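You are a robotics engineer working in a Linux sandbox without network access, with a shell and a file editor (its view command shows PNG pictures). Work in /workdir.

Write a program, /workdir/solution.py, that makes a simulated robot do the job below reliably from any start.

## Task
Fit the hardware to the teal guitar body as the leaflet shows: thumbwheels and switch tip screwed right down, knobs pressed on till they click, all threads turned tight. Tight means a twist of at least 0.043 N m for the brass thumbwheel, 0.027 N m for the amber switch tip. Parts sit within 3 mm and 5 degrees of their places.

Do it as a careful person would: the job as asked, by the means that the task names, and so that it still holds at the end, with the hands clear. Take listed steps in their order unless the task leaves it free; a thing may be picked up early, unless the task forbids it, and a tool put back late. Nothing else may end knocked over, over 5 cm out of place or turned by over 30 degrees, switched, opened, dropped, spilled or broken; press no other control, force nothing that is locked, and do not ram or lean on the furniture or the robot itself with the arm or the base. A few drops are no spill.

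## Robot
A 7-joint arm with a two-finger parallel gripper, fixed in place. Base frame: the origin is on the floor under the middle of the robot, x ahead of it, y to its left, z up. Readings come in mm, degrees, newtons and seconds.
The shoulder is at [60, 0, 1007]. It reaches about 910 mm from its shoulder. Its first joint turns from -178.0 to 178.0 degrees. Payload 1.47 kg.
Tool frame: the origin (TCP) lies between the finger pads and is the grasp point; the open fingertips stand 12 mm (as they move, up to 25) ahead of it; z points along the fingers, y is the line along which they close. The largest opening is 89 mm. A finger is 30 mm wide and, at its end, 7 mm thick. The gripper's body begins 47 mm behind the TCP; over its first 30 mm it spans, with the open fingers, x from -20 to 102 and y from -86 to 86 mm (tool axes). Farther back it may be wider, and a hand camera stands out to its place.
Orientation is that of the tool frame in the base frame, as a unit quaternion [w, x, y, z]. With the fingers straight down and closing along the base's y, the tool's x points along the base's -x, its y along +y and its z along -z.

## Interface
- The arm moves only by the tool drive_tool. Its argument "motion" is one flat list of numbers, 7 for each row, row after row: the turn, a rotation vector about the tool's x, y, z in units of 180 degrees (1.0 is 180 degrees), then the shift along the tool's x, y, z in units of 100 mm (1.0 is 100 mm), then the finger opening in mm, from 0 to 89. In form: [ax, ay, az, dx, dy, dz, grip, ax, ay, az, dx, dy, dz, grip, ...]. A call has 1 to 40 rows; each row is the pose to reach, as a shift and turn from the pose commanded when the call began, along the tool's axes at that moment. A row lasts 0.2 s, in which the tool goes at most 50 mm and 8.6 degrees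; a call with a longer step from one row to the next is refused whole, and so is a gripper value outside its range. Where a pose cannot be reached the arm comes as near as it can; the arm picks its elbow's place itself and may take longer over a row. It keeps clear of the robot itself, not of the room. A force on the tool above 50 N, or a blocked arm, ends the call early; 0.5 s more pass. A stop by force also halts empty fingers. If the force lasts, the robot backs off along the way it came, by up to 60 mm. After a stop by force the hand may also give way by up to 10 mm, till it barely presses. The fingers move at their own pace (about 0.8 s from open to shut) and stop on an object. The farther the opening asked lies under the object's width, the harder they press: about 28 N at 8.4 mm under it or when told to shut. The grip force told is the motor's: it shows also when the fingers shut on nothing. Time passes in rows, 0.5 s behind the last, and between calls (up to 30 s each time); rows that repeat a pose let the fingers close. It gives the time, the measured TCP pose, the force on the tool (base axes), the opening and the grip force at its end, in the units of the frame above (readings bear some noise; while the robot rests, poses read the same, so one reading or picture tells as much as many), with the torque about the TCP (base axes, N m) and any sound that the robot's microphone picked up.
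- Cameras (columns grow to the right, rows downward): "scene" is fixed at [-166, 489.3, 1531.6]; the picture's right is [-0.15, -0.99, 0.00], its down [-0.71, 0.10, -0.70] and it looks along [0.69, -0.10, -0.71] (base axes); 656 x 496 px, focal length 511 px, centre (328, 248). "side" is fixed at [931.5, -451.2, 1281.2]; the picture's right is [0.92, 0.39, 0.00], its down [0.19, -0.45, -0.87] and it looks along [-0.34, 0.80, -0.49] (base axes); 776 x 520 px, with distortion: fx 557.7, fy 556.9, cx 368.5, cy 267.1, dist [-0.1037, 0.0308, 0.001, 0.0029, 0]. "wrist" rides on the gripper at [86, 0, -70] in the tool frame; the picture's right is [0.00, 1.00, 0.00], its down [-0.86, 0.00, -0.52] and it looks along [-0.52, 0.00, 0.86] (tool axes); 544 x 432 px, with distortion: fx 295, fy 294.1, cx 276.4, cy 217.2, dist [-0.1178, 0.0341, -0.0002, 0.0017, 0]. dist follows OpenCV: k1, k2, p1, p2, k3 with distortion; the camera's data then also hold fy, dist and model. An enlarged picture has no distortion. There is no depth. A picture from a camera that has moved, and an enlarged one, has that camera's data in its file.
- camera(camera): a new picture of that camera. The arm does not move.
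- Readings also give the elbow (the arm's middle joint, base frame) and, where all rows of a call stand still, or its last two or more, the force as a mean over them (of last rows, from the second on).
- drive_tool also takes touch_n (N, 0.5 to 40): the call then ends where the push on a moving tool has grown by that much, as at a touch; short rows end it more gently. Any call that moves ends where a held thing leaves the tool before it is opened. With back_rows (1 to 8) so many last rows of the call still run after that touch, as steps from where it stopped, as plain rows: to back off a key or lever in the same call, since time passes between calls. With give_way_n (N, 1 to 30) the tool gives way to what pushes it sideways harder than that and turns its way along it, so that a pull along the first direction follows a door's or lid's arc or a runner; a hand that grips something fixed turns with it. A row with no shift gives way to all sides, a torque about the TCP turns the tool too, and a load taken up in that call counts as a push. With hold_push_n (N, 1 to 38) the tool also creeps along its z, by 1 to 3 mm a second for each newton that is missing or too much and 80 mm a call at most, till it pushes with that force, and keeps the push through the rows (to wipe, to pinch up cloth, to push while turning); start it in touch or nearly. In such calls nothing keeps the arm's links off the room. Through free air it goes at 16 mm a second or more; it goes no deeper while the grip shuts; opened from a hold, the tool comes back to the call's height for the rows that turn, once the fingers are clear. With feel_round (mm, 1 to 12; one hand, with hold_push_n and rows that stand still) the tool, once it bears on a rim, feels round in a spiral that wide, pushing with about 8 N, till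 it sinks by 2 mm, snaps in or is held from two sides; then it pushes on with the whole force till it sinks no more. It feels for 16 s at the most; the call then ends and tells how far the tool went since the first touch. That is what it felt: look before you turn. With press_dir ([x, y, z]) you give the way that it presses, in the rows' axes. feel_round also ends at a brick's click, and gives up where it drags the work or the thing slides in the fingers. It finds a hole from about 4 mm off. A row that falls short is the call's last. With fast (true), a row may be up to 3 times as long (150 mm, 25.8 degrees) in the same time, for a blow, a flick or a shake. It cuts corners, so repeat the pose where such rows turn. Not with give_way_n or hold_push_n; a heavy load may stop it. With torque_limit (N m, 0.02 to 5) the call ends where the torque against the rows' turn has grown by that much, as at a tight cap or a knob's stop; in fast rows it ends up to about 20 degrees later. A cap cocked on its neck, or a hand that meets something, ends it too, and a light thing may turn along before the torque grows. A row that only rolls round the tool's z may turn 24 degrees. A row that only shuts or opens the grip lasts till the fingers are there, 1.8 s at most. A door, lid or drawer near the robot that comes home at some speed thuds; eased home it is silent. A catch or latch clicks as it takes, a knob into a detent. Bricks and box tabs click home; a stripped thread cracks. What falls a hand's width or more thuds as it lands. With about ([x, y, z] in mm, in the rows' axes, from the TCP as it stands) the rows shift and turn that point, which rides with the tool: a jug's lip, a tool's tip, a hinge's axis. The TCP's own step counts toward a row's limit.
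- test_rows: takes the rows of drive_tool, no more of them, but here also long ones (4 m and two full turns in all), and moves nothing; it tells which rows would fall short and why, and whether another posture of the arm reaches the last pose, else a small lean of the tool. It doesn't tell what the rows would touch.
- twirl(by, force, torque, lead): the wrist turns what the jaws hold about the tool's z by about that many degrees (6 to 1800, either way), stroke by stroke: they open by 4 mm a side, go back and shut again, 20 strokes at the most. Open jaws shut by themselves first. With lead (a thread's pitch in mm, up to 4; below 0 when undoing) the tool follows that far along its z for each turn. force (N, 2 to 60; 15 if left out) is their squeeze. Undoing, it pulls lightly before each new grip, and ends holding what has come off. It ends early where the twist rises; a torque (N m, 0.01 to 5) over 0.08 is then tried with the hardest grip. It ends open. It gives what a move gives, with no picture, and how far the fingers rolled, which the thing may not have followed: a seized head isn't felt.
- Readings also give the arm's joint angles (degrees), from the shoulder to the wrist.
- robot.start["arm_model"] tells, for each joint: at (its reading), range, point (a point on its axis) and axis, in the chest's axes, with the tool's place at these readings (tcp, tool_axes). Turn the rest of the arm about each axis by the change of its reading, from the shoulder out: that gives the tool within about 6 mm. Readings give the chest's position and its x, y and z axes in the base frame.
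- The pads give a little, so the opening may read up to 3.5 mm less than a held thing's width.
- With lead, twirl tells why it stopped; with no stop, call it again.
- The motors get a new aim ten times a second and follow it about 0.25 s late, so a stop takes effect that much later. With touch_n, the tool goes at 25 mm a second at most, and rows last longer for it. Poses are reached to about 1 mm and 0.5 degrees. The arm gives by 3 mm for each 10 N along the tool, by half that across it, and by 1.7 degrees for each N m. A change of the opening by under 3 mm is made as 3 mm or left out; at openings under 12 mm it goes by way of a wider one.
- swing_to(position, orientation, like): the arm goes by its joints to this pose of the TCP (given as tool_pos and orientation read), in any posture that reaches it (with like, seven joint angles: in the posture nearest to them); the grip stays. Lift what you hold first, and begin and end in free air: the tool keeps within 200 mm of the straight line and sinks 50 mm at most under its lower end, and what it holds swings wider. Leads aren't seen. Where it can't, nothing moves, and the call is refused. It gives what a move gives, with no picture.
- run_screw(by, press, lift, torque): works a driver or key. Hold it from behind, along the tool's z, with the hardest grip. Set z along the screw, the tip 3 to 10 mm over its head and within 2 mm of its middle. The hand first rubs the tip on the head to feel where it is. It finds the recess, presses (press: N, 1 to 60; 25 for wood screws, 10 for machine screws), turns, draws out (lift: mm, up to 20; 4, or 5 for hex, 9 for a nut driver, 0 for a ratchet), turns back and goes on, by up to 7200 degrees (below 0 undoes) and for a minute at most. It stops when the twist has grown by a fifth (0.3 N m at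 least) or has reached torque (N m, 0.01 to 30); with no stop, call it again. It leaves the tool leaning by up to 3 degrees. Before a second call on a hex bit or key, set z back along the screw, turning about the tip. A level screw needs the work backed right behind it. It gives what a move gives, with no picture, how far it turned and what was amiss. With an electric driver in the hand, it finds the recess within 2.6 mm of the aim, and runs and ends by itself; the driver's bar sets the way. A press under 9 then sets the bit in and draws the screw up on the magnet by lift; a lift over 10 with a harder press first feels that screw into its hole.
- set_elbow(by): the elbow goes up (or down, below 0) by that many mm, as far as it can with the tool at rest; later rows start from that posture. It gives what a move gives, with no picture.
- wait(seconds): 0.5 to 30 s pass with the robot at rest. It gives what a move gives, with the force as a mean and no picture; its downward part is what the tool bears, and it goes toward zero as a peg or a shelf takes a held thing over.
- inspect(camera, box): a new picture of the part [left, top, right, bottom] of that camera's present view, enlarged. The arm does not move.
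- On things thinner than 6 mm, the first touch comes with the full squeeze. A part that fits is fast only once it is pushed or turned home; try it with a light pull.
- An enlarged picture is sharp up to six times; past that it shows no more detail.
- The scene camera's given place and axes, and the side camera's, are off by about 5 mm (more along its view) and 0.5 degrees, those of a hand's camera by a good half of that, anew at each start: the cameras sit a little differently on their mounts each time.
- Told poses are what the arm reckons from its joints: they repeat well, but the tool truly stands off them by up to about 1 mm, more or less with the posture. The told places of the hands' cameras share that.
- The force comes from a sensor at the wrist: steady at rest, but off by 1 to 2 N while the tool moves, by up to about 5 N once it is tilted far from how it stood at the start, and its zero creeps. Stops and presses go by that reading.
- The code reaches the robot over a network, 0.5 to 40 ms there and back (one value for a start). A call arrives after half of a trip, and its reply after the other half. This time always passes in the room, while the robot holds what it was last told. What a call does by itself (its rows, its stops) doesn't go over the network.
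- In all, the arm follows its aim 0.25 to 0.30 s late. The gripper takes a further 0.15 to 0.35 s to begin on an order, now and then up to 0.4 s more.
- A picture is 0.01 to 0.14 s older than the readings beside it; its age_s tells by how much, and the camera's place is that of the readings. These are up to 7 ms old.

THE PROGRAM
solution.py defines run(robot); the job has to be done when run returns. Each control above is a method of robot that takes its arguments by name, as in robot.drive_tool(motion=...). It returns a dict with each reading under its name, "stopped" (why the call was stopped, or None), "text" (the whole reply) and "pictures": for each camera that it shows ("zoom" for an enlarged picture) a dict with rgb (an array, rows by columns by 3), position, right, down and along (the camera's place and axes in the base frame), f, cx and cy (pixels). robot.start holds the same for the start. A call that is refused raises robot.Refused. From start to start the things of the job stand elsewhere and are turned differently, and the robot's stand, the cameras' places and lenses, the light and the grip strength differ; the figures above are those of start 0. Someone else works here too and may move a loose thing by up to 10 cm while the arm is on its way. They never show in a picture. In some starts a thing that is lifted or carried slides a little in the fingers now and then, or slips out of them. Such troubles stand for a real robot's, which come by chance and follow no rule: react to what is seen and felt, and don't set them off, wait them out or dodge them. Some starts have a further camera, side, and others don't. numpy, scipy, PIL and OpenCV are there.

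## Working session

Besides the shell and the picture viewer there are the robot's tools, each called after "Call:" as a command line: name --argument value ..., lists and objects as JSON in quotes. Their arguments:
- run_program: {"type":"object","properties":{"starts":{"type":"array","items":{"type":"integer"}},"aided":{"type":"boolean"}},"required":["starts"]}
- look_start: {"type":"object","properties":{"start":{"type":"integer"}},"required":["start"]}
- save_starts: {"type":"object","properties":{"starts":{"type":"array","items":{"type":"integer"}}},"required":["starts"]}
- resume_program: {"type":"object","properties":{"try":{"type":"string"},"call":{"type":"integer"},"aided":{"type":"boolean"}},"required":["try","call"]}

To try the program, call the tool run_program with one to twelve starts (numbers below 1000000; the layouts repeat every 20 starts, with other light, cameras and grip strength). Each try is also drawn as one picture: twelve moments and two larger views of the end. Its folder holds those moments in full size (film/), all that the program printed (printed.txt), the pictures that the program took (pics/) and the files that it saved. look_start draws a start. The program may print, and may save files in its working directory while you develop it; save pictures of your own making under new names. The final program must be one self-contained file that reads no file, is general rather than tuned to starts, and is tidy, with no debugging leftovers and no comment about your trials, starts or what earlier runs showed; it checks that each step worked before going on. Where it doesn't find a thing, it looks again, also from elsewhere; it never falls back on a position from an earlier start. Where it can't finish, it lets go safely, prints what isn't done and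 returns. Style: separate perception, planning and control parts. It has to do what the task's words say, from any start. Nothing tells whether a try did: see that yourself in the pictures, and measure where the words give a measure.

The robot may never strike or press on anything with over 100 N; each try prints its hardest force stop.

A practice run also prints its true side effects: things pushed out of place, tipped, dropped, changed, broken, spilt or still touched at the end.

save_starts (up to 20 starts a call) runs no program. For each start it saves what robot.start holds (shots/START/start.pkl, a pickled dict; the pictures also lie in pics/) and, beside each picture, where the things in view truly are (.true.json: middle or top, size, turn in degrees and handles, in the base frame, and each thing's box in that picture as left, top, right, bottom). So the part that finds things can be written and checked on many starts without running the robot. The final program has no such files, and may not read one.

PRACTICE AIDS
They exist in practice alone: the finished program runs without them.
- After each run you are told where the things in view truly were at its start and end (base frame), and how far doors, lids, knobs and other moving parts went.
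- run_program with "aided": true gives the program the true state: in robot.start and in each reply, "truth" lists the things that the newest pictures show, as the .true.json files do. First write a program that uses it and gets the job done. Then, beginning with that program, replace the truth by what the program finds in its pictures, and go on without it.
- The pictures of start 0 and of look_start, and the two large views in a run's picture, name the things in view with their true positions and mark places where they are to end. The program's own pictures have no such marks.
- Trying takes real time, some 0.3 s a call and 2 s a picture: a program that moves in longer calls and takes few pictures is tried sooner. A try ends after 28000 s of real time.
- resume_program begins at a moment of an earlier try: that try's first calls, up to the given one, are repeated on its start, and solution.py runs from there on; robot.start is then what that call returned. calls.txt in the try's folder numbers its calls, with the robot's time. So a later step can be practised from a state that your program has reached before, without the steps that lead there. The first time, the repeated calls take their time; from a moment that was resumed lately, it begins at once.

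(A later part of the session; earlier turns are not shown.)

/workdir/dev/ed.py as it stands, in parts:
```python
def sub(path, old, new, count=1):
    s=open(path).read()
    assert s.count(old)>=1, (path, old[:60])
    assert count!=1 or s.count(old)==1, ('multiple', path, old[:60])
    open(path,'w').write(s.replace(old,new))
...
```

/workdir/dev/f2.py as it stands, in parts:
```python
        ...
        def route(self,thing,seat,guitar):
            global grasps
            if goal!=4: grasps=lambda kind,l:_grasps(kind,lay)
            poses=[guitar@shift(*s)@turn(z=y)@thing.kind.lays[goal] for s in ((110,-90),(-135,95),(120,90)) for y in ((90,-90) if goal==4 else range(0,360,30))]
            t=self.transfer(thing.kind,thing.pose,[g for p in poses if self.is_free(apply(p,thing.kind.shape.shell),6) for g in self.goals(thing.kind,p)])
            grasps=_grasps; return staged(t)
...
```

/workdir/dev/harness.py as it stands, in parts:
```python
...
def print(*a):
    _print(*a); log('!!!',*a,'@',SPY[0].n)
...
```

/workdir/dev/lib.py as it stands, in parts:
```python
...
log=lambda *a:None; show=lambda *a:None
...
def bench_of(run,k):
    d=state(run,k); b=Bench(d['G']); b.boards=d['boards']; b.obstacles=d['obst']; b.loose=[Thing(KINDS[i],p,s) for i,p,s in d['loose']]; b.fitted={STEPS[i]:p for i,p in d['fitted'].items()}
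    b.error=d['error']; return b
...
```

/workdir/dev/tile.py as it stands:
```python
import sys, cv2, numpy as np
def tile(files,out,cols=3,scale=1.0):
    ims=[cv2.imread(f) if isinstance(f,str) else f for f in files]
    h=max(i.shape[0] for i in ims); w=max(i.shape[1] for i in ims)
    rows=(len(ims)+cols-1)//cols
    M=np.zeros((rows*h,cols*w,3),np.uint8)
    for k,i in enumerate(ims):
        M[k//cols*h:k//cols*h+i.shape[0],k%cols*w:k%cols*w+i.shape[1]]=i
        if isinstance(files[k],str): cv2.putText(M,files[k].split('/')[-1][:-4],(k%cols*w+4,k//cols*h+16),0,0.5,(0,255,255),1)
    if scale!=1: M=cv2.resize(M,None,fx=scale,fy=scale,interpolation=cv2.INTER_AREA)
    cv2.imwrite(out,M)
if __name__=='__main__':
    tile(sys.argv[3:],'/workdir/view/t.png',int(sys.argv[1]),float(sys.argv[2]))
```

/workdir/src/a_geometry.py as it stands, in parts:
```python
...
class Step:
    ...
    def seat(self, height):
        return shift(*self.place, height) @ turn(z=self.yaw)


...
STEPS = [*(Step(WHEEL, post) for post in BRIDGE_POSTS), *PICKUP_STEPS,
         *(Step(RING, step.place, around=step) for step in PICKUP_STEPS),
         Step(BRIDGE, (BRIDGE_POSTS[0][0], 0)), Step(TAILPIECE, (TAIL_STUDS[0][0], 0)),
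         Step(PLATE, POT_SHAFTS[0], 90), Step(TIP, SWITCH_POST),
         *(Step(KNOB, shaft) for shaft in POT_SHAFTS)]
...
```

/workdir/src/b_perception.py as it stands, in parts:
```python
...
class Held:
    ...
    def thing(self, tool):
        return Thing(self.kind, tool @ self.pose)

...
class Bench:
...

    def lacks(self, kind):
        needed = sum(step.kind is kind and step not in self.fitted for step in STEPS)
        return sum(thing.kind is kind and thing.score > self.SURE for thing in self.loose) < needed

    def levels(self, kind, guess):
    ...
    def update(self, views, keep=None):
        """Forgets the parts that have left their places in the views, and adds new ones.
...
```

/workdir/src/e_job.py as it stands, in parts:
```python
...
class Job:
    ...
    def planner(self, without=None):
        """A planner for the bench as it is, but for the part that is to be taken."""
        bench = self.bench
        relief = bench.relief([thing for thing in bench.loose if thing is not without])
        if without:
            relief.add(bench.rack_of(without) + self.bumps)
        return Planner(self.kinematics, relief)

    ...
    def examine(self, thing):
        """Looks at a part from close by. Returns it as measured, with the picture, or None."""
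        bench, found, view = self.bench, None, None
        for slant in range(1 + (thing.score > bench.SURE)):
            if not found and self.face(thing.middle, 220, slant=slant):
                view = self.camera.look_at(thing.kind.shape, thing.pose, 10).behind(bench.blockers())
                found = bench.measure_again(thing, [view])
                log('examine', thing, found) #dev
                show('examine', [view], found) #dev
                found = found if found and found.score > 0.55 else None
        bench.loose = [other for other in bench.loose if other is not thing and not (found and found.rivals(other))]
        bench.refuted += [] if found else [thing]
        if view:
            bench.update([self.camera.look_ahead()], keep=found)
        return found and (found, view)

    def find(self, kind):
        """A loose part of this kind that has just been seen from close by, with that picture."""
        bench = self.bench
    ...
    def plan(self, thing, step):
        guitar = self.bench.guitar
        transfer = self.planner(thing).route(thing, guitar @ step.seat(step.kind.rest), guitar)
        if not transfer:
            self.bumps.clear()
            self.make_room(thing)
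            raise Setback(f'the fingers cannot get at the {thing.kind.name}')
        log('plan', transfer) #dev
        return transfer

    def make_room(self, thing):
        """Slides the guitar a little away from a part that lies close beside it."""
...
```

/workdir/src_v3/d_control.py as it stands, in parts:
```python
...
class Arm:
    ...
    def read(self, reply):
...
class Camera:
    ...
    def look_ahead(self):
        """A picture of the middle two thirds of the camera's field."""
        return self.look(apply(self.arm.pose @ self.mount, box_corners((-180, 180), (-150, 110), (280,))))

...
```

```bash
cd /workdir && cat dev/ed.py && cat > /tmp/e.py <<'EOF'
exec(open('/workdir/dev/ed.py').read())
sub(B,'''    def lacks(self, kind):
        needed = sum(step.kind is kind and step not in self.fitted for step in STEPS)
        return sum(thing.kind is kind and thing.score > self.SURE for thing in self.loose) < needed
''','''    def wanted(self, kind):
        """How many parts of a kind are still to be put on."""
        return sum(step.kind is kind and step not in self.fitted for step in STEPS)

    def lacks(self, kind):
        return sum(thing.kind is kind for thing in self.loose if thing.score > self.SURE) < self.wanted(kind)

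    def doubts(self):
        return [thing for thing in self.loose if thing.score <= self.SURE]

    def drop_surplus(self, kind):
        """Forgets the doubtful sightings of a kind of which all parts are accounted for."""
        if not self.lacks(kind):
            self.loose = [thing for thing in self.loose if thing.kind is not kind or thing.score > self.SURE]
''')
sub(E,'''            bench.update([self.camera.look_ahead()], keep=found)
        return found and (found, view)
''','''            bench.update([self.camera.look_ahead()], keep=found)
        if found and found.score > bench.SURE:
            bench.drop_surplus(found.kind)
        return found and (found, view)
''')
sub(E,'''        guitar = self.bench.guitar
        transfer = self.planner(thing).route(thing, guitar @ step.seat(step.kind.rest), guitar)
        if not transfer:
            self.bumps.clear()
            self.make_room(thing)
''','''        guitar = self.bench.guitar
        transfer = self.planner(thing).route(thing, guitar @ step.seat(step.kind.rest), guitar)
        if not transfer:
            self.bumps.clear()
            confirmed = [self.examine(other) for other in self.bench.doubts() if other is not thing]
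            if all(confirmed):
                self.make_room(thing)
''')
EOF
python3 /tmp/e.py && sed -n '1,/^class Bench/p' src/b_perception.py
```

```text
def sub(path, old, new, count=1):
    s=open(path).read()
    assert s.count(old)>=1, (path, old[:60])
    assert count!=1 or s.count(old)==1, ('multiple', path, old[:60])
    open(path,'w').write(s.replace(old,new))
def cut(path, start, end, new):
    s=open(path).read(); i=s.index(start); j=s.index(end,i) if end else len(s)
    open(path,'w').write(s[:i]+new+s[j:])
A,B,C,D,E=[f'/workdir/src/{n}.py' for n in ('a_geometry','b_perception','c_planning','d_control','e_job')]


# =============================================================================
# Perception
# =============================================================================

def edge_field(image, faint):
    """For each pixel, the doubled direction of its colour edge; near zero where there is none."""
    smooth = cv2.GaussianBlur(image, (0, 0), 0.8)
    across, down = (cv2.Sobel(smooth, cv2.CV_32F, *order, scale=1 / 8) for order in ((1, 0), (0, 1)))
    xx, yy, xy = (across * across).sum(2), (down * down).sum(2), (across * down).sum(2)
    return np.dstack([xx - yy, 2 * xy]) / (xx + yy + (2.5 * faint) ** 2)[:, :, None]


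def doubled(normals):
    return np.c_[normals[:, 0] ** 2 - normals[:, 1] ** 2, 2 * normals[:, 0] * normals[:, 1]]


def sample(image, pixels):
    pixels = pixels.astype(np.float32)
    return cv2.remap(image, pixels[..., 0], pixels[..., 1], cv2.INTER_LINEAR, borderMode=cv2.BORDER_REPLICATE)


class View:
    """An enlarged (so undistorted) picture and the camera that took it."""

    def __init__(self, picture, mount_error=None, blockers=()):
        self.image = np.asarray(picture['rgb'], np.float32)
        self.size = np.array(self.image.shape[1::-1])
        self.focal = float(picture['f'])
        self.centre = np.array([picture['cx'], picture['cy']]) - 0.5
        axes = np.array([picture['right'], picture['down'], picture['along']], float).T
        self.told = shift(*picture['position'])
        self.told[:3, :3] = Rotation.from_matrix(axes).as_matrix()
        self.pose = self.told if mount_error is None else self.told @ mount_error
        self.blockers = list(blockers)
        grain = cv2.Laplacian(self.image[:, :, 1], cv2.CV_32F)
        self.faint = 1.5 + 0.3 * float(np.median(abs(grain)))

    @property
    def eye(self):
        return self.pose[:3, 3]

    def pixels(self, local):
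        """Pixels of points that are given in the camera's frame."""
        return self.focal * local[..., :2] / np.maximum(local[..., 2:], 1.0) + self.centre

    def project(self, points):
        return self.pixels(apply(inverse(self.pose), points))

    def holds(self, pixels):
        return ((pixels > 4) & (pixels < self.size - 5)).all(-1)

    def cast(self, pixels, level):
        """Where the rays through the pixels meet a level plane."""
        rays = np.c_[(pixels - self.centre) / self.focal, np.ones(len(pixels))] @ self.pose[:3, :3].T
        return self.eye + rays * ((level - self.eye[2]) / np.minimum(rays[:, 2], -0.3))[:, None]

    def shows(self, points):
        """Which points lie in the picture, and behind none of its blockers."""
        local = apply(inverse(self.pose), points)
        seen = self.holds(self.pixels(local)) & (local[:, 2] > 20)
        seen[seen] = ~hidden_by(self.blockers, points[seen], self.eye)
        return seen

    def behind(self, blockers):
        """The same view, with more things in the way."""
        view = copy.copy(self)
        view.blockers = self.blockers + list(blockers)
        return view

    def sample(self, pixels):
        return sample(self.image, pixels)

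    def rest(self, rims, solids):
        """A picture that is zero along these rims and on these convex solids, else one."""
        rest = np.ones(self.size[::-1], np.uint8)
        cv2.polylines(rest, [np.int32(self.project(rim)) for rim in rims], True, 0)
        for points in solids:
            cv2.fillConvexPoly(rest, cv2.convexHull(np.int32(self.project(points))), 0)
        return cv2.erode(rest, np.ones((9, 9)))

    @cached_property
    def edge_field(self):
        return edge_field(self.image, self.faint)

    def edge_offsets(self, pixels, normals, reach):
        """How far along each normal the likeliest edge lies, and whether there is one."""
        steps = np.arange(-np.ceil(reach) - 3, np.ceil(reach) + 3.1, 0.5)
        line = pixels[:, None] + steps[:, None] * normals[:, None]
        sideways = (normals[:, ::-1] * (-1, 1))[:, None]
        strips = [self.sample(line + k * sideways) for k in (-1.5, -0.5, 0.5, 1.5)]
        profile = gaussian_filter1d(np.mean(strips, axis=0), 2.0, axis=1, order=1)
        slope = 2 * np.linalg.norm(profile, axis=2)
        askew = gaussian_filter1d(strips[3] - strips[0], 2.0, axis=1)
        aligned = np.linalg.norm(askew, axis=2) / 3 < 0.6 * slope
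        peak = np.zeros_like(aligned)
        peak[:, 1:-1] = (slope[:, 1:-1] > slope[:, :-2]) & (slope[:, 1:-1] >= slope[:, 2:])
        peak &= aligned & (abs(steps) <= reach) & (slope > self.faint)
        merit = peak * np.sqrt(slope) * np.exp(-(steps / reach) ** 2)
        rows, best = np.arange(len(pixels)), merit.argmax(1).clip(1, len(steps) - 2)
        before, top, after = (slope[rows, best + k] for k in (-1, 0, 1))
        fine = 0.25 * (before - after) / np.minimum(before - 2 * top + after, -1e-6)
        return steps[best] + fine.clip(-0.25, 0.25), merit.max(1) > 0


@dataclass
class Edges:
    """The edge points of a shape in one view, matched with the picture's edges."""
    view: View
    points: np.ndarray      # in the shape's frame
    normals: np.ndarray     # in the picture
    targets: np.ndarray     # pixels where the edges were found
    found: np.ndarray
    scale: float            # pixels for a mm
    seen: float             # the share of the contour that the view shows

    def misfit(self, pose):
        pixels = self.view.project(apply(pose, self.points))
        return ((self.targets - pixels) * self.normals).sum(1)

    def score(self, pose):
        """The share of the points that lie on an edge; those of rarer directions count more."""
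        bins = np.int32(np.arctan2(*self.normals.T) % np.pi / np.pi * 5.99)
        hits = self.found & (abs(self.misfit(pose)) < 0.5 + 0.2 * self.scale)
        return np.average(hits, weights=(np.bincount(bins)[bins] + len(bins) / 10) ** -0.7)

    def slopes(self, pose):
        """How the edges move with a step of the shape, and with one of the camera."""
        to_camera = inverse(self.view.pose) @ pose
        local = apply(to_camera, self.points)
        depth = local[:, 2:]
        pull = self.view.focal / depth * np.c_[
            self.normals, -(self.normals * local[:, :2] / depth).sum(1)]
        own = pull @ to_camera[:3, :3]
        return np.c_[own, np.radians(np.cross(self.points, own)),
                     -pull, -np.radians(np.cross(local, pull))]


def visible_edges(shape, pose, view):
    """The shape's edge points that the view shows, each matched with its own pixel."""
    points, directions = shape.contour(apply(inverse(pose), view.eye))
    seen = view.shows(apply(pose, points))
    if seen.sum() < 6:
        return None
    points, directions = points[seen], directions[seen]
    pixels = view.project(apply(pose, points))
    along = unit(view.project(apply(pose, points + 0.1 * directions)) - pixels)
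    scale = view.focal / np.median(apply(inverse(view.pose) @ pose, points)[:, 2])
    return Edges(view, points, along[:, ::-1] * (-1, 1), pixels, seen[seen], scale, seen.mean())


def match_edges(edges, reach):
    """Matches each edge point with the likeliest edge within reach."""
    offsets, edges.found = edges.view.edge_offsets(edges.targets, edges.normals,
                                                   max(1.5, reach * edges.scale))
    edges.targets = edges.targets + offsets[:, None] * edges.normals
    return edges


def match_shifted(edges, reach):
    """Matches the whole contour at once, at the shift in the picture that suits it best."""
    radius = reach * edges.scale
    stride = max(1.0, radius / 12)
    steps = np.arange(-12, 13) * stride
    shifts = np.array([s for s in itertools.product(steps, steps) if np.hypot(*s) <= radius])
    found = sample(cv2.GaussianBlur(edges.view.edge_field, (0, 0), stride), edges.targets + shifts[:, None])
    merit = (found * doubled(edges.normals)).sum((1, 2))
    merit *= 1 - 0.15 * (shifts ** 2).sum(1) / radius ** 2
    edges.targets = edges.targets + shifts[merit.argmax()]
    return edges


@dataclass
class Fit:
    pose: np.ndarray
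    score: float    # the share of the visible edge points that lie on an edge
    seen: float     # the share of the edge points that were visible, in the best view


def fit_shape(shape, guess, views, doubt, search=0.0, reaches=(1.5, 1.0, 0.6, 0.4), mount_doubt=None):
    """Moves the shape from the guess till its edges lie on those of the pictures.

    doubt tells how far off the guess may be, for a shift along and a turn about
    each of the shape's axes. With mount_doubt the views' common mount error is
    fitted too, and the views' poses are updated.
    """
    pose, camera = guess, views[0].pose
    count = 6 if mount_doubt is None else 12
    stiffness = np.r_[doubt, mount_doubt or ()] ** -2.0
    rounds = [(match_shifted, search)] * bool(search) + [(match_edges, reach) for reach in reaches]
    for matcher, reach in rounds:
        visible = [visible_edges(shape, pose, view) for view in views]
        matches = [matcher(edges, reach) for edges in visible if edges]
        if not matches:
            return Fit(guess, 0.0, 0.0)
        for _ in range(4):
            strayed = np.r_[pose_step(inverse(guess) @ pose),
                            pose_step(inverse(camera) @ views[0].pose)][:count]
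            normal, pull = np.diag(stiffness), -stiffness * strayed
            for match in matches:
                misfit, slopes = match.misfit(pose), match.slopes(pose)[:, :count]
                spread = max(0.4, reach * match.scale / 3)
                noise = 1.0 + 0.3 * match.scale
                weights = match.found / (1 + (misfit / spread) ** 2) / noise ** 2
                normal += slopes.T @ (slopes * weights[:, None])
                pull += slopes.T @ (misfit * weights)
            step = np.linalg.solve(normal, pull)
            pose = pose @ step_pose(step[:6])
            if mount_doubt:
                for view in views:
                    view.pose = view.pose @ step_pose(step[6:])
    score = np.average([m.score(pose) for m in matches], weights=[m.seen for m in matches])
    return Fit(pose, float(score), max(m.seen for m in matches))


def refit_each(shape, fit, views):
    """Scores a fit in each view apart, as the arm's postures put them a millimetre out.

    The pose is the one that suits the last view.
    """
    fits = [fit_shape(shape, fit.pose, [view], (1, 1, 0.7, 0.1, 0.1, 0.1), reaches=(1.5, 0.8, 0.5))
            for view in views]
    if not fit.seen:
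        return fit
    return Fit(fits[-1].pose, np.average([f.score for f in fits], weights=[f.seen + 1e-6 for f in fits]),
               fit.seen)


def level_grid(low, high, level, cell):
    """The points of a grid on a level plane, in rows along x."""
    xs, ys = (np.arange(low[k], high[k], cell) for k in (0, 1))
    return np.dstack([*np.meshgrid(xs, ys), np.full((len(ys), len(xs)), float(level))])


def on_level(eye, points, level):
    """Where the eye sees the points on a level plane."""
    return eye + (points - eye) * (level - eye[2]) / (points[..., 2:] - eye[2])


def peaks(merit, count, gap):
    """The indices of the highest points of a map, at least gap cells apart."""
    merit, found = merit.astype(np.float32), []
    while len(found) < count and merit.max() > 0:
        row, column = np.unravel_index(merit.argmax(), merit.shape)
        found.append((row, column))
        cv2.circle(merit, (int(column), int(row)), int(gap), 0, -1)
    return found


def teal_bodies(views, level):
    """Rough poses at which the pictures show a teal patch like the guitar's top."""
    cell, half = 5, 55
    grid = level_grid((-400, -900), (1100, 900), level, cell)
    teal = np.zeros(grid.shape[:2], np.float32)
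    for view in views:
        pixels = view.project(grid)
        red, green, blue = np.moveaxis(view.sample(pixels), -1, 0)
        hue = (np.minimum(green, 1.35 * blue) - red) / (green + red + 20)
        teal = np.maximum(teal, view.holds(pixels) * np.clip((hue - 0.02) / 0.08, 0, 1))
    yaws, merits = range(0, 360, 6), []
    for yaw in yaws:
        body = np.zeros((2 * half + 1,) * 2, np.float32)
        cv2.fillPoly(body, [np.int32(apply(turn(z=yaw), OUTLINE)[:, :2] / cell + half + 0.5)], 1)
        border = cv2.dilate(body, np.ones((13, 13))) - body
        merits.append(cv2.filter2D(teal, -1, (body - border / 2) / body.sum()))
    merits = np.array(merits)
    return [shift(*grid[at]) @ turn(z=yaws[merits[:, at[0], at[1]].argmax()])
            for at in peaks(merits.max(0) - 0.1, 3, 200 / cell)]


class EdgeMap:
    """A view laid onto a level plane, with a map of its edges for each of twelve directions."""
    BORDER = 130

    def __init__(self, view, level, cell, wanted=None):
        """wanted is a picture that is zero where edges do not count."""
        corners = view.cast(box_corners((0, view.size[0]), (0, view.size[1])), level)
        self.view, self.level, self.cell = view, level, cell
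        fine = level_grid(corners.min(0), corners.max(0), level, cell / 2)
        pixels = view.project(fine)
        colours = view.sample(pixels)
        counts = view.holds(pixels) * (1 if wanted is None else sample(wanted, pixels))
        edges = edge_field(colours, view.faint) * counts[..., None]
        self.grid = fine[::2, ::2]
        self.colours = cv2.blur(colours, (7, 7))[::2, ::2]
        self.maps = []
        for angle in np.radians(np.arange(12) * 30):
            along = np.clip((edges @ np.float32([np.cos(angle), np.sin(angle)]) - 0.35) / 0.5, 0, 1)
            spread = cv2.GaussianBlur(cv2.dilate(along, np.ones((3, 3))), (0, 0), 0.8)
            self.maps.append(np.pad(spread[::2, ::2], self.BORDER))

    def covered(self, outlines):
        """Which cells lie within the outlines."""
        cells = np.zeros(self.grid.shape[:2], np.uint8)
        for outline in outlines:
            cv2.fillPoly(cells, [np.int32((outline[:, :2] - self.grid[0, 0, :2]) / self.cell)], 1)
        return cells > 0

    def merit(self, shape, pose, rows, columns, eye):
        """How well the shape's contour lies on edges, with its middle at each of these cells."""
        points, directions = shape.contour(apply(inverse(pose), eye))
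        every = max(1, len(points) // 90)
        start, end, middle = (on_level(eye, apply(pose, p[::every]), self.level)
                              for p in (points, points + 0.1 * directions, shape.middle[None]))
        along = end - start
        bins = np.round(np.degrees(np.arctan2(along[:, 0], -along[:, 1])) / 15).astype(int) % 12
        cells = np.round((start - middle)[:, :2] / self.cell).astype(int) + self.BORDER
        total = np.zeros((rows.stop - rows.start, columns.stop - columns.start), np.float32)
        for (x, y), k in zip(cells, bins):
            total += self.maps[k][rows.start + y:rows.stop + y, columns.start + x:columns.stop + x]
        return total / len(cells)

    def scan(self, shape, poses, count, gap, tiles=1, allowed=True):
        """The places where the shape, in one of these poses shifted sideways, matches best.

        With several tiles, each sees the shape from the camera's own direction.
        """
        merits = np.zeros((len(poses), *self.grid.shape[:2]), np.float32)
        cuts = [np.linspace(0, size, tiles + 1).astype(int) for size in self.grid.shape[:2]]
        for row, column in itertools.product(range(tiles), repeat=2):
            rows, columns = slice(*cuts[0][row:row + 2]), slice(*cuts[1][column:column + 2])
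            middle = self.grid[rows, columns].mean((0, 1)) if tiles > 1 else self.view.eye
            eye = self.view.eye - middle * (1, 1, 0)
            for merit, pose in zip(merits, poses):
                merit[rows, columns] = self.merit(shape, pose, rows, columns, eye)
        found = []
        for row, column in peaks(merits.max(0) * allowed - 0.3, count, gap / self.cell):
            pose = poses[merits[:, row, column].argmax()]
            middle = apply(pose, shape.middle)
            found.append(shift(*on_level(self.view.eye, self.grid[row, column], middle[2]) - middle) @ pose)
        return found


def find_guitar(view, level):
    """The best fit of the guitar's outline and cavities to an overview."""
    poses = [shift(z=level) @ turn(z=yaw) for yaw in range(0, 360, 2)]
    fits = [fit_shape(GUITAR_TOP, pose, [view], (8, 8, 15, 0.1, 0.1, 3), reaches=(8, 5, 3, 2))
            for pose in EdgeMap(view, level, 4.0).scan(GUITAR_TOP, poses, 3, 20)]
    best = max(fits, key=lambda fit: fit.score, default=None)
    return best and Fit(upright(best.pose), best.score, best.seen)


def find_board(views, level):
    """The pose of the board that the views show, or None."""
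    poses = [shift(z=level) @ turn(z=yaw) for yaw in range(0, 180, 2)]
    guesses = [guess for view in views
               for guess in EdgeMap(view, level + BOARD_HEIGHT, 3.0).scan(BOARD, poses, 2, 20)]
    fits = [fit_shape(BOARD, guess, views, (5, 5, 1, 0.1, 0.1, 2), reaches=(5, 3, 2, 1))
            for guess in guesses]
    best = max((refit_each(BOARD, fit, views) for fit in fits), key=lambda fit: fit.score, default=None)
    log('board', best and best.score) #dev
    if not best or best.score < 0.5:
        return None
    return upright(best.pose, level)


def has_colour(colour, rgb):
    """Glare turns gold white, so all that is not black passes for gold."""
    grey = rgb.min(-1) + 7 > 0.47 * rgb.max(-1)
    black = grey & (rgb.max(-1) < 165)
    return {'grey': grey, 'black': black, 'gold': ~black,
            'amber': rgb[..., 2] < 0.36 * rgb[..., 0], 'brass': rgb[..., 2] < 0.42 * rgb[..., 1]}[colour]


def shows_colour(kind, pose, views):
    """Whether the part has its colour in the view where it glares least."""
    points = apply(pose, kind.shape.core)
    shown = [(view, points[view.shows(points)]) for view in views]
    colours = [np.median(view.sample(view.project(seen)[None])[0], axis=0)
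               for view, seen in shown if len(seen) > len(points) / 3]
    if kind.colour == 'grey':
        return any(has_colour('grey', rgb) for rgb in colours)
    return bool(colours) and has_colour(kind.colour, min(colours, key=np.sum))


def footprint(shape, pose):
    """The outline of the shape from above."""
    points = np.vstack([solid.points for solid in shape.solids] or [shape.points])
    return cv2.convexHull(np.float32(apply(pose, points)[:, :2]))[:, 0]


@dataclass(eq=False)
class Thing:
    kind: Kind
    pose: np.ndarray
    score: float = 1.0

    @property
    def middle(self):
        return apply(self.pose, self.kind.shape.middle)

    @property
    def merit(self):
        """A small round outline lies on edges by chance more easily."""
        return self.score - 0.2 * self.kind.round

    def overlaps(self, other):
        outlines = [footprint(thing.kind.shape, thing.pose) for thing in (self, other)]
        return cv2.intersectConvexConvex(*outlines)[0] > 0.3 * min(map(cv2.contourArea, outlines))

    def coincides(self, other):
        return self.kind.shape.middle[2] == other.kind.shape.middle[2] and (
            np.linalg.norm((self.middle - other.middle)[:2]) < 5)

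    def rivals(self, other):
        """Whether only one of the two can be real. Two clear sightings may lie on one another."""
        clear = self.kind is not other.kind and min(self.score, other.score) > 0.75
        return self.coincides(other) or self.overlaps(other) and not clear


@dataclass
class Held:
    """A part in the hand."""
    kind: Kind
    pose: np.ndarray        # in the tool frame
    width: float
    origin: 'Stance'        # how it was taken

    def thing(self, tool):
        return Thing(self.kind, tool @ self.pose)

    @property
    def points(self):
        return apply(self.pose, self.kind.shape.shell)


def resting_poses(kind, level):
    """The ways in which a part can lie on a level surface."""
    size = kind.shape.high - kind.shape.low
    if not kind.round:
        yaws = np.linspace(0, 180, int(size[1] / 2.3), endpoint=False)
        return [shift(z=level) @ turn(z=yaw) for yaw in yaws]
    lying = [shift(z=level + size[0] / 2) @ turn(z=yaw) @ turn(x=90) for yaw in range(0, 360, 24)]
    return [shift(z=level)] + (lying if kind.rolls else [])


def leaning_poses(kind, heights):
    """Ways in which a part may have landed on something, with its middle at these heights, in groups."""
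    if kind.round:
        groups = [[turn(z=yaw) @ turn(x=lean) for lean in leans for yaw in range(0, 360, 24 if lean else 360)]
                  for leans in ((0, 22, 45), (68, 90, 110))]
    else:
        leans = [((0, 0), (17, 0), (-17, 0), (0, 22), (0, -22)), ((35, 0), (-35, 0), (0, 45), (0, -45))]
        leans += [((0, 68), (0, -68), (0, 90), (0, -90))] * kind.tumbles
        leans += [((0, 180),)] * (kind.tumbles and not kind.reversible)
        groups = [[pose @ turn(*lean) for pose in resting_poses(kind, 0) for lean in group] for group in leans]
    return [[shift(z=height) @ pose @ shift(*-kind.shape.middle) for pose in group for height in heights]
            for group in groups]


def supporting_plane(points, relief, spot):
    """The plane (normal and offset) in which the points rest on the relief, weighed down at the spot."""
    support = np.c_[points[:, :2], relief.under(points)]
    planes = np.array([[0, 0, 1, -support[:, 2].max()]])
    if np.ptp(support[:, 2]) > 0:
        hull = ConvexHull(np.vstack([support, support.mean(0) - (0, 0, 200)]), qhull_options='QJ').equations
        planes = np.vstack([planes, hull[hull[:, 2] > 0.5]])
    return planes[((planes[:, :2] @ spot[:2] + planes[:, 3]) / planes[:, 2]).argmax()]


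def settled_poses(kind, guess, relief, eye):
    """The poses in which the part could rest on the relief, and look as at the guess from the eye."""
    shape, seen = kind.shape, apply(guess, kind.shape.middle)
    stance = kind.lays[kind.lay(guess)]
    centre, ray, poses = apply(stance, shape.middle), seen - eye, []
    across, underside = guess[:3, :3] @ stance[0, :3], shape.underside(stance)
    for lean in ((0, 0, 0), (6, 0, 0), (-6, 0, 0), (0, 6, 0), (0, -6, 0)):
        frame = shift(*seen) @ turn(z=heading(across)) @ shift(*-centre)
        for _ in range(3):
            spot = apply(frame, centre * (1, 1, 0) + lean)
            points = spot[None] if kind.round else apply(frame, underside)
            plane = supporting_plane(points, relief, spot)
            normal = plane[:3]
            side = unit(np.cross(normal, across))
            frame = shift(*eye + ray * (centre[2] - plane[3] - normal @ eye) / (normal @ ray))
            frame[:3, :3] = np.c_[np.cross(side, normal), side, normal]
            frame = frame @ shift(*-centre)
        if all(abs(pose_step(inverse(pose) @ frame @ stance)).max() > 2.5 for pose in poses):
            poses.append(frame @ stance)
    return poses


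def level_pose(kind, guess, level, eye):
    """The pose upright on this level that looks as the guess does from the eye."""
    middle = on_level(eye, apply(guess, kind.shape.middle), level + kind.shape.middle[2])
    return shift(*middle[:2], level) @ turn(z=heading(guess[:3, 0]))


def likely_poses(kind, guess, relief, eye):
    """The ways in which a part that was sighted at the guess could rest there."""
    shape = kind.shape
    if kind.round:
        stances = resting_poses(kind, 0) + [guess] * kind.is_lying(guess)
        guesses = [shift(*apply(guess, shape.middle) - apply(pose, shape.middle)) @ pose for pose in stances]
    else:
        guesses = [guess @ shift(y=slide) for slide in (0, -10, 10)]
    return [pose for guess in guesses for pose in settled_poses(kind, guess, relief, eye)]


def fit_part(kind, starts, views, close):
    """The best fit of a part from any of these poses."""
    best = Fit(starts[0], 0.0, 0.0)
    for start in starts:
        lay, spin = kind.lays[kind.lay(start)], 0.01 if kind.round else 4
        doubt = ((4, 4, 0.3, 1.5, spin, 12) if kind.is_lying(start) else
                 (4, 4, 0.2, 0.05, 0.05, spin) if tilt(start @ inverse(lay)) < 1 else (4, 4, 1.5, 3, 3, spin))
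        doubt = np.reshape(doubt, (2, 3)) @ abs(lay[:3, :3])
        fit = fit_shape(kind.shape, start, views, doubt.ravel(), 6.0, (2.0, 1.3, 0.8, 0.5))
        if close and len(views) > 1:
            fit = refit_each(kind.shape, fit, views)
        if fit.score > best.score + 0.02:
            best = fit
        if best.score > 0.9 and not kind.is_lying(start):
            break
    return best


def fit_freely(kind, guess, views, close):
    """The fit of a part that may lean in any way."""
    doubt = (4, 4, 4, 12, 12, 0.01 if kind.round else 5)
    fit = fit_shape(kind.shape, guess, views, doubt, 6.0, (4, 3, 2, 1.3, 0.8, 0.5))
    return refit_each(kind.shape, fit, views) if close and len(views) > 1 else fit


def true_side(kind, pose, guess, view):
    """The pose or its flipped twin, as the chamfer tells; where that can't show, the one nearer to the guess."""
    facing = unit(view.eye - pose[:3, 3]) @ pose[:3, 2]
    face = kind.shape.high[2] * (facing > 0)
    rings = [apply(pose, circle_points(kind.chamfer + out, face)) for out in (0, 0.9)]
    seen = view.shows(rings[0]) & view.shows(rings[1])
    if abs(facing) < 0.4 or seen.mean() < 0.5 or view.focal < 4 * np.linalg.norm(view.eye - pose[:3, 3]):
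        wrong = pose[:3, 2] @ guess[:3, 2] < 0
    else:
        inner, outer = view.sample(view.project(np.array(rings)[:, seen]))
        contrast = np.linalg.norm(inner - outer, axis=1) / (np.linalg.norm(outer, axis=1) + 30)
        log('chamfer', np.median(contrast), facing) #dev
        wrong = (np.median(contrast) > 0.08) == (facing > 0)
    return kind.rolled(pose, 180) @ turn(z=180) if wrong else pose


def evidence(thing, view):
    """How much speaks for a sighting: the edges found less those missed, and the brass of a bridge's saddles."""
    shape, eye = thing.kind.shape, apply(inverse(thing.pose), view.eye)
    edges = (thing.score - 0.5) * len(shape.contour(eye)[0])
    if thing.kind is not BRIDGE or shape.solids[-1].hides(SADDLES, eye, 0).any():
        return edges
    brass = has_colour('brass', view.sample(view.project(apply(thing.pose, SADDLES))[None]))
    return edges + 120 * (brass.mean() - 0.5)


def fit_held(held, tool, view):
    """Where a part is in the hand. It is taken to have slid only if the picture clearly says so."""
    shape, guess = held.kind.shape, tool @ held.pose
    closing, gauged = abs(held.pose[1, :3]), abs(held.origin.part[2, :3])
    firm = fit_shape(shape, guess, [view], (*1.5 - 1.1 * gauged, *0.3 + 1.2 * closing), search=2)
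    pads = shift(z=fingertip_reach(held.width) - 5)
    slides = [np.eye(4)]
    if firm.score < 0.7:
        slides += [turn(y=swing) for swing in (-12, 12, -25, 25)] + [shift(x=-10), shift(x=10), shift(z=7)]
    slid = max((fit_shape(shape, tool @ pads @ slide @ inverse(pads) @ held.pose, [view],
                          (*5 - 4 * closing, *0.5 + 10 * closing), 8, (3, 2, 1.5, 1, 0.6, 0.4))
                for slide in slides), key=lambda fit: fit.score)
    log('held', pose_step(inverse(guess) @ firm.pose), firm.score, pose_step(inverse(guess) @ slid.pose), slid.score) #dev
    return slid if slid.score > firm.score + 0.06 else firm


SCAN_HEIGHT = 12.0


class Bench:
```

```bash
cd /workdir && cat src/d_control.py; cat dev/par.sh; cat dev/f1.py dev/f2.py; nproc
```

```text
# =============================================================================
# Control
# =============================================================================

class Setback(Exception):
    """Something went wrong that another attempt may mend."""


class Cramped(Setback):
    """The arm fell short of a pose."""


def reading_pose(reply):
    w, x, y, z = reply['orientation']
    pose = shift(*reply['tool_pos'])
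    pose[:3, :3] = Rotation.from_quat([x, y, z, w]).as_matrix()
    return pose


class Arm:
    """Moves the tool by poses in the base frame and keeps the latest readings."""
    GIVE_ALONG, GIVE_ACROSS = 0.3, 0.15     # mm for each newton

    def __init__(self, robot):
        self.robot = robot
        self.kinematics = Kinematics(robot.start)
        self.held = None
        self.clicks = 0
        self.cramped = False    # a move fell short, and the posture has not been renewed since
        self.read(robot.start)
        self.zero = self.wrench
        self.aim = self.pose
        self.grip = min(89.0, self.opening)

    def read(self, reply):
        self.pose = reading_pose(reply)
        self.joints = np.array(reply['joint angles'])
        self.wrench = np.r_[reply.get('mean force', reply['force']), reply['ft_torque']]
        self.opening = reply['gripper_width']
        self.squeeze = reply['finger_force']
        self.clicks += any(sound in str(reply.get('heard')) for sound in ('snap', 'click'))
        return reply

    @property
    def load(self):
        """The force and the torque on the tool since it was last tared."""
        return self.wrench - self.zero

    def wait(self):
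        self.read(self.robot.wait(seconds=0.5))

    def tare(self):
        self.zero = self.wrench

    def follow(self, poses, **options):
        """Sends the poses as rows. Returns whether the tool went the whole way."""
        for first in range(0, len(poses), 40):
            steps = [pose_step(inverse(self.aim) @ pose) for pose in poses[first:first + 40]]
            motion = [float(n) for s in steps for n in (*s[3:] / 180, *s[:3] / 100, self.grip)]
            reply = self.read(self.robot.drive_tool(motion=motion, **options))
            short = 'out of reach' in reply['text']
            self.aim = self.commanded(self.aim @ step_pose(steps[-1]), reply['text'], short, options)
            if self.held and (self.squeeze < 3 or 'left the tool' in reply['text']):
                self.held = None
                raise Setback('the part slipped out of the fingers')
            if reply['stopped'] or short:
                return False
        return True

    def commanded(self, target, text, short, options):
        """The pose that the robot aims at after a call toward the target."""
        miss = (self.pose - target)[:3, 3]
        if 'now the measured one' in text or 'feel_round' in options:
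            return self.pose
        if "on the row's line" in text:
            way = unit((target - self.aim)[:3, 3])
            target = shift(*way * (miss @ way)) @ target
        elif 'hold_push_n' in options:
            target = raised(target, miss[2] - self.GIVE_ALONG * self.load[2])
        miss = np.linalg.norm((self.pose - target)[:3, 3]) - self.GIVE_ALONG * np.linalg.norm(self.wrench[:3])
        strayed = miss > 3 or turn_between(target, self.pose) > 2.5
        return self.pose if strayed and not short else target

    def move(self, target, stride=40.0, rest=0, **options):
        """Goes straight to the target, by at most stride in a row."""
        return self.follow(straight_rows(self.aim, target, stride) + [target] * rest, **options)

    def travel(self, rows):
        if not self.follow(rows + rows[-1:]):
            self.cramped = True
            raise Cramped('the arm did not get where it was sent')

    def raise_elbow(self):
        for _ in range(3):
            if self.kinematics.elbow_sag(self.joints) < 120:
                break
            reply = self.read(self.robot.set_elbow(by=300))
            self.aim = self.pose
            if reply['stopped'] or 'out of reach' in reply['text']:
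                break

    def swing(self, target):
        """Goes to the target by the joints, and arrives with the elbow up."""
        x, y, z, w = Rotation.from_matrix(target[:3, :3]).as_quat().tolist()
        self.read(self.robot.swing_to(position=target[:3, 3].tolist(), orientation=[w, x, y, z],
                                      like=self.kinematics.solve(target).tolist()))
        self.aim, self.cramped = self.pose, False

        self.grip = float(np.clip(opening, 0, 89))
        self.follow([self.aim] * 3)

    def settle(self, target, tries=4):
        """Corrects the aim till the measured pose is at the target."""
        for _ in range(tries):
            miss = (target - self.pose)[:3, 3]
            if np.hypot(*miss[:2]) < 0.35 and abs(miss[2]) < 1.0:
                break
            self.move(between(self.aim, target @ inverse(self.pose) @ self.aim, 0.7), rest=2)

    def eased(self):
        """The aim, shifted so that the sideways load wanes."""
        return shift(*np.clip(self.GIVE_ACROSS * self.load[:2], -1, 1)) @ self.aim


class Hand:
    """What the fingers do: take, put on, let go, screw and press."""
    SQUEEZE = 6.0       # how far under a part's width the fingers are sent
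    STAND_OFF = 50.0

    def __init__(self, arm):
        self.arm = arm
        self.clear = 89.0   # how far the fingers have room to open

    def stand_off(self, tool):
        return shift(*way_up(tool) * self.STAND_OFF) @ tool

    def reach(self, tool):
        """Goes down round a part. Returns whether nothing stopped the fingers well before."""
        arm = self.arm
        arm.tare()
        if not arm.move(tool, stride=4, rest=1, touch_n=4):
            if np.linalg.norm((arm.pose - tool)[:3, 3]) > 2.5:
                return False
            arm.move(raised(arm.aim, 0.7), rest=1)
        return True

    def close(self, width, extra=0.0):
        arm = self.arm
        arm.set_grip(width - self.SQUEEZE - extra)
        if arm.squeeze < 8:
            arm.wait()
        if arm.squeeze < 8 or abs(arm.opening - width) > 4.5:
            raise Setback('the fingers did not close on the part as they should')

    def take(self, kind, stance, width):
        arm = self.arm
        self.close(width)
        arm.held = Held(kind, inverse(arm.pose) @ stance.part, width, stance)
        self.lift()

    def lift(self):
        """Draws the held part up, unless it is stuck and would take the guitar along."""
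        arm = self.arm
        start = arm.aim
        for height in (7, 16):
            arm.move(shift(*way_up(start) * height) @ start, stride=4, rest=2)
            if arm.load[2] < -7:
                arm.move(start, stride=3, rest=2)
                self.let_go()
                raise Setback('the part is stuck')

    def let_go(self):
        arm = self.arm
        arm.held = None
        arm.set_grip(self.clear)
        arm.move(self.stand_off(arm.aim), stride=15, rest=1)

    def sink(self, level):
        """Lowers the tool toward the level while it gives way; returns the height that is left."""
        arm = self.arm
        for count in range(5):
            before = arm.pose[2, 3]
            arm.move(raised(arm.eased(), level - 2.5 - arm.aim[2, 3]), stride=2, touch_n=5)
            arm.wait()
            if arm.pose[2, 3] < level or count and before - arm.pose[2, 3] < 0.5:
                break
        return arm.pose[2, 3] - level

    def feel(self):
        """Searches for the way in with a part that stands on a rim or a post."""
        arm = self.arm
        arm.follow([arm.aim] * 3, hold_push_n=8, feel_round=4, press_dir=(-arm.aim[2, :3]).tolist())

    def push(self):
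        """Pushes a part that has entered, and lets its guides lead the hand."""
        arm = self.arm
        arm.follow([arm.aim] * 8, hold_push_n=8, give_way_n=1, press_dir=(-arm.aim[2, :3]).tolist())

    def rub(self):
        """Circles a little under a light load, so that a part slips off a ledge."""
        arm = self.arm
        part = arm.aim @ arm.held.pose
        middle = shift(*part[:3, 3] + (0, 0, (arm.load[2] - 3) * arm.GIVE_ALONG))
        rows = [middle @ turn(z=twist) @ shift(*offset) @ shift(*-part[:3, 3]) @ arm.aim
                for twist in (0.6, -0.6) for offset in circle_points(1.2, 0, count=8)]
        arm.follow(rows + [middle @ shift(*-part[:3, 3]) @ arm.aim] * 2)

    def put_on(self, tool, depth, slack):
        """Lowers the held part by the depth to this pose of the tool, and helps it on if it catches.

        Returns the height that is left. Up to the slack, it needs no help.
        """
        arm = self.arm
        above = raised(tool, depth + 3)
        arm.move(above, stride=10, rest=2)
        arm.settle(above)
        arm.tare()
        left = self.sink(tool[2, 3])
        log('left', left, 'slack', slack) #dev
        remedies = ((self.rub, self.push) if left < 3.5 else
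                    (self.push, self.feel, self.push) if left < depth - 1.7 else
                    (self.feel, self.push, self.feel))
        for remedy in remedies:
            if left > slack:
                remedy()
                arm.move(raised(arm.aim, 1.5), rest=2)
                left = self.sink(tool[2, 3])
                log('left after', remedy.__name__, left) #dev
        return left

    def stroke(self, start, joint, stride):
        """Rows that roll the tool from the start till its last joint stands at this angle."""
        angle = joint - self.arm.joints[6]
        return [start @ turn(z=turned) for turned in np.linspace(0, angle, int(abs(angle) / stride) + 2)]

    def screw(self, kind, grip_point):
        """Turns a part down its thread, stroke by stroke, till it is tight."""
        arm, width = self.arm, kind.holds[0].width
        if not self.reach(tool_pose(grip_point, camera_side(arm.aim))):
            raise Setback(f'the fingers do not get round the {kind.name}')
        for _ in range(14):
            rows = self.stroke(tool_pose(grip_point, camera_side(arm.aim)), -115, 20)
            arm.follow(rows + rows[-1:] * 2)
            arm.tare()
            self.close(width)
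            grip_point = grip_point + (arm.eased() - arm.aim)[:3, 3]
            if not arm.follow(self.stroke(arm.aim, 105, 15)[1:], hold_push_n=3, torque_limit=0.05):
                if self.tighten(kind, width):
                    return self.let_go()
            arm.set_grip(self.clear)
        raise Setback('the thread did not get tight')

    def tighten(self, kind, width):
        """Turns on in small steps with the hardest grip. Returns whether the twist is ample."""
        arm = self.arm
        self.close(width, extra=3)
        slack = 0
        while slack < 6 and arm.joints[6] < 160:
            arm.follow([arm.aim @ turn(z=4)] * 3)
            twist = arm.load[5]
            slack += twist < 0.035
            if twist > 2.5 * kind.twist:
                arm.wait()
                if (twist + arm.load[5]) / 2 > 2.5 * kind.twist:
                    return True
        return False

    def slide(self, way):
        """Pushes what stands beside the fingers gently this way. Returns how far they went."""
        arm = self.arm
        start = arm.pose
        arm.move(shift(*way) @ arm.aim, stride=3, rest=2, touch_n=15)
        gone = (arm.pose - start)[:3, 3]
        arm.move(shift(*-4 * unit(way)) @ arm.aim, rest=1)
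        return gone

    def press(self, tool):
        """Presses with the shut fingertips, which meet the part at this pose, till it clicks."""
        arm = self.arm
        clicks = arm.clicks
        arm.move(raised(tool, 4), stride=15, rest=2)
        arm.settle(raised(tool, 4))
        arm.tare()
        arm.move(raised(arm.aim, -9), stride=1, touch_n=2)
        for _ in range(20):
            if arm.clicks > clicks or arm.load[2] > 45:
                break
            arm.move(raised(arm.eased(), -1.0), rest=2)
        arm.move(self.stand_off(arm.aim), stride=10, rest=1)
        return arm.clicks > clicks


class Camera:
    """The hand's camera, with the error of its mount once that is known."""

    def __init__(self, arm):
        self.arm = arm
        self.wide = View(arm.robot.start['pictures']['wrist'])
        self.told_mount = inverse(arm.pose) @ self.wide.told
        self.error = np.eye(4)

    @property
    def mount(self):
        return self.told_mount @ self.error

    def look(self, points=None):
        """A picture that is enlarged as far as it still holds the points."""
        size = self.wide.size
        low, high = np.zeros(2), size
        if points is not None:
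            pixels = self.wide.pixels(apply(inverse(self.arm.pose @ self.mount), points))
            pixels = pixels.clip(0, size)
            half = size / 2 * np.clip((np.ptp(pixels, axis=0) / size).max(), 1 / 6, 1)
            middle = np.clip((pixels.min(0) + pixels.max(0)) / 2, half, size - half)
            low, high = middle - half, middle + half
        reply = self.arm.robot.inspect(camera='wrist', box=[int(n) for n in (*low, *high)])
        return View(reply['pictures']['zoom'], self.error,
                    [(fingers_shape(round(self.arm.opening)), self.arm.pose)])

    def look_at(self, shape, pose, margin):
        return self.look(apply(pose, shape.bounds(margin)))

    def look_past(self, points):
        """A picture in which what the hand holds counts as being in the way."""
        held = self.arm.held
        return self.look(points).behind([(held.kind.shape, self.arm.pose @ held.pose)] if held else [])

    def look_ahead(self):
        """A picture of the middle two thirds of the camera's field."""
        return self.look(apply(self.arm.pose @ self.mount, box_corners((-180, 180), (-150, 110), (280,))))

    def calibrate(self):
        """Finds the error of the mount from pictures of the open fingers. Returns whether it could."""
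        arm = self.arm
        views = [self.look(apply(arm.pose, box_corners((-18, 18), (side * 41, side * 58), (-15, 18))))
                 for side in (-1, 1)]
        for view in views:
            view.blockers = []
        fit = fit_shape(fingertips_shape(arm.opening), arm.pose, views, [1e-3] * 6, search=8,
                        mount_doubt=(3, 3, 3, 0.25, 0.25, 0.25))
        log('fingers', pose_step(inverse(views[0].told) @ views[0].pose), fit.score) #dev
        if fit.score > 0.3:
            self.error = inverse(views[0].told) @ views[0].pose
        return fit.score > 0.3
#!/bin/bash
cd /workdir/dev; export OMP_NUM_THREADS=1
python3 $1.py 20 21 22 23 24 25 26 27 > /tmp/a.txt 2>&1 &  python3 $1.py 28 29 30 31 34 37 38 39 > /tmp/b.txt 2>&1; wait; cat /tmp/a.txt /tmp/b.txt

# ---------------- fault injection: each part is let go once on its way
import random
_travel=Arm.travel; DROPPED=set(); CUR=[None]
_do2=Job.do
def _do3(self,step): CUR[0]=step; return _do2(self,step)
Job.do=_do3
def _faulty(self,rows):
    if not self.held or CUR[0] in DROPPED or len(rows)<6: return _travel(self,rows)
    DROPPED.add(CUR[0]); rnd=random.Random(int(self.pose[0,3]*977+self.joints[6]*31)); k=rnd.randint(1,len(rows)); rows=(rows+rows[-1:]*4)[:min(k+3,40)]
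    wide=min(89,self.held.width+14); steps=[pose_step(inverse(self.aim)@p) for p in rows]
    motion=[float(n) for i,s in enumerate(steps) for n in (*s[3:]/180,*s[:3]/100,self.grip if i<k else wide)]
    log('INJECT',self.held.kind.name,k,len(rows))
    self.read(self.robot.drive_tool(motion=motion)); self.aim=self.pose; self.grip=self.clear=wide; self.held=None
    JOB[0].hand.clear=wide
    raise Setback('(injected) slipped')
Arm.travel=_faulty

# ---------------- fault injection: blocks are laid down wrong way up on the guitar, and forgotten
_do2=Job.do; _route=Planner.route; _grasps=grasps
def tumble(j,step,lay):
    global grasps
    for goal in (4,lay):
        def route(self,thing,seat,guitar):
            global grasps
            if goal!=4: grasps=lambda kind,l:_grasps(kind,lay)
            poses=[guitar@shift(*s)@turn(z=y)@thing.kind.lays[goal] for s in ((110,-90),(-135,95),(120,90)) for y in ((90,-90) if goal==4 else range(0,360,30))]
            t=self.transfer(thing.kind,thing.pose,[g for p in poses if self.is_free(apply(p,thing.kind.shape.shell),6) for g in self.goals(thing.kind,p)])
            grasps=_grasps; return staged(t)
        Planner.route=route
        try: j.lay_down(j.pick(step).put)
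        finally: Planner.route=_route
    j.bench.mishandled.add(step.kind); t=j.bench.best(step.kind); j.bench.loose.remove(t); j.last_seen=t.middle
    log('INJECTED',t)
def _do3(self,step):
    flip=self.bench.first_place[1]>100
    if step.kind.tumbles:
        try: tumble(self,step,1 if flip and step.kind is not TAILPIECE else 2); self.look_round(self.last_seen,step.kind)
        except Exception: log(traceback.format_exc()); self.recover(step)
    return _do2(self,step)
Job.do=_do3
STEPS[8:]=[]
2
```

```bash
cd /workdir && ls runs/035_start69 | grep -v '^o0' | head -30; ls runs/035_start69/pics | head -5; grep -n "seek" runs/035_start69/log.txt | grep -v None | cut -c1-150 | head -30; ls runs/035_start69/film | head -3
```

```text
calls.txt
film
film.png
log.txt
pics
printed.txt
solution.py
state0.pkl
state1.pkl
state2.pkl
state3.pkl
state4.pkl
state5.pkl
state6.pkl
state7.pkl
000_scene.json
000_scene.png
000_side.json
000_side.png
000_wrist.json
354:   seek pickub(111.7,-88.2,6.0 t45 s1.00) pickub(111.9,-91.9,18.9 t90 s0.61)
356:   seek pickub(108.1,-88.9,6.0 t90 s1.00) pickub(114.1,-89.7,9.4 t89 s0.64)
364:   seek pickub(113.1,-88.2,6.0 t180 s1.00) pickub(112.2,-84.8,13.1 t180 s0.84)
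371:   seek pickub(118.0,-82.0,18.0 t180 s1.00) pickub(111.1,-86.7,13.0 t180 s0.66)
372:   seek pickub(70.5,-215.8,-34.0 t68 s1.00) pickub(69.4,-216.6,-23.1 t90 s0.67)
625:   seek pickug(112.2,-92.2,6.0 t45 s1.00) pickug(117.1,-89.1,18.9 t90 s0.55)
629:   seek pickug(116.6,-85.0,6.0 t45 s1.00) pickug(117.1,-89.1,18.9 t90 s0.55)
630:   seek pickug(120.2,-77.0,6.0 t45 s1.00) pickug(117.1,-89.1,18.9 t90 s0.55)
633:   seek pickug(120.9,-85.0,6.0 t68 s1.00) pickug(117.1,-89.1,18.9 t90 s0.55)
637:   seek pickug(85.8,1.2,6.0 t90 s1.00) pickug(88.9,-2.8,11.8 t92 s0.55)
642:   seek pickug(137.3,-7.9,18.0 t180 s1.00) pickug(140.3,-11.4,15.2 t173 s0.64)
1186:   seek bridg(108.4,-85.6,6.0 t180 s1.00) bridg(109.1,-88.9,7.1 t180 s0.99)
1187:   seek bridg(101.1,-89.8,6.0 t180 s1.00) bridg(109.1,-88.9,7.1 t180 s0.99)
1188:   seek bridg(125.8,-78.5,6.0 t180 s1.00) bridg(119.4,-82.9,7.1 t180 s0.64)
1189:   seek bridg(115.7,-81.3,6.0 t180 s1.00) bridg(109.1,-88.9,7.1 t180 s0.99)
1190:   seek bridg(93.9,-94.1,6.0 t180 s1.00) bridg(109.0,-88.9,7.1 t180 s0.98)
1191:   seek bridg(133.1,-74.2,6.0 t180 s1.00) bridg(123.5,-80.5,7.1 t180 s0.58)
1222:   seek bridg(83.7,-205.2,-22.0 t180 s1.00) bridg(84.1,-203.6,-21.7 t160 s0.62)
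1447:   seek tailp(117.0,-92.8,6.0 t45 s1.00) tailp(115.7,-89.7,8.9 t90 s0.82)
1448:   seek tailp(108.3,-92.7,6.0 t45 s1.00) tailp(107.7,-89.8,8.9 t90 s0.85)
1451:   seek tailp(99.6,-92.7,6.0 t45 s1.00) tailp(102.7,-89.8,8.9 t90 s0.86)
1452:   seek tailp(125.7,-92.8,6.0 t45 s1.00) tailp(115.4,-89.7,8.9 t90 s0.84)
1455:   seek tailp(108.3,-89.8,6.0 t68 s1.00) tailp(107.8,-89.7,8.9 t90 s0.85)
1456:   seek tailp(99.7,-89.8,6.0 t68 s1.00) tailp(102.8,-89.8,8.9 t90 s0.87)
1457:   seek tailp(117.0,-89.9,6.0 t68 s1.00) tailp(106.9,-89.8,8.9 t90 s0.85)
1458:   seek tailp(137.3,-90.0,6.0 t90 s1.00) tailp(128.1,-89.7,8.9 t90 s0.74)
1459:   seek tailp(91.0,-89.7,6.0 t90 s1.00) tailp(103.1,-89.8,8.9 t90 s0.87)
1460:   seek tailp(125.7,-89.9,6.0 t68 s1.00) tailp(114.8,-89.7,8.9 t90 s0.82)
1462:   seek tailp(146.0,-90.0,6.0 t90 s1.00) tailp(133.2,-89.7,8.9 t90 s0.71)
1479:   seek tailp(108.1,-207.7,-34.0 t68 s1.00) tailp(107.3,-207.7,-34.3 t70 s0.67)
00_0s.png
01_39s.png
02_89s.png
```

```bash
cd /workdir && ls runs/035_start69/pics | sed -n '1,400p' | grep zoom.png | tr '\n' ' ' | cut -c1-300; python3 - <<'EOF'
exec(open('/workdir/dev/lib.py').read())
R='runs/035_start69'
calls=[int(l.split()[0]) for l in open(R+'/calls.txt') if l.strip().endswith('inspect')]
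print(calls[-30:])
b=bench_of('035_start69',7)
import re
L=open(R+'/log.txt').read().split('\n')
print(L[1440][:100],L[1441][:100],L[1442][:100],L[1443][:100],sep='\n')
EOF
```

```text
006_zoom.png 008_zoom.png 009_zoom.png 010_zoom.png 011_zoom.png 014_zoom.png 016_zoom.png 019_zoom.png 021_zoom.png 024_zoom.png 025_zoom.png 027_zoom.png 036_zoom.png 037_zoom.png 044_zoom.png 087_zoom.png 089_zoom.png 090_zoom.png 093_zoom.png 101_zoom.png 102_zoom.png 116_zoom.png 153_zoom.png 1
[530, 532, 539, 540, 547, 549, 550, 552, 567, 568, 570, 585, 587, 588, 590, 605, 606, 608, 623, 624, 626, 633, 634, 658, 660, 661, 662, 663, 664, 665]
   seek tailp(119.9,-92.8,6.0 t22 s1.00) None
   seek tailp(93.8,-92.6,6.0 t22 s1.00) None
   seek tailp(128.6,-92.8,6.0 t22 s1.00) None
   seek tailp(140.9,-93.6,6.0 t17 s1.00) None
```

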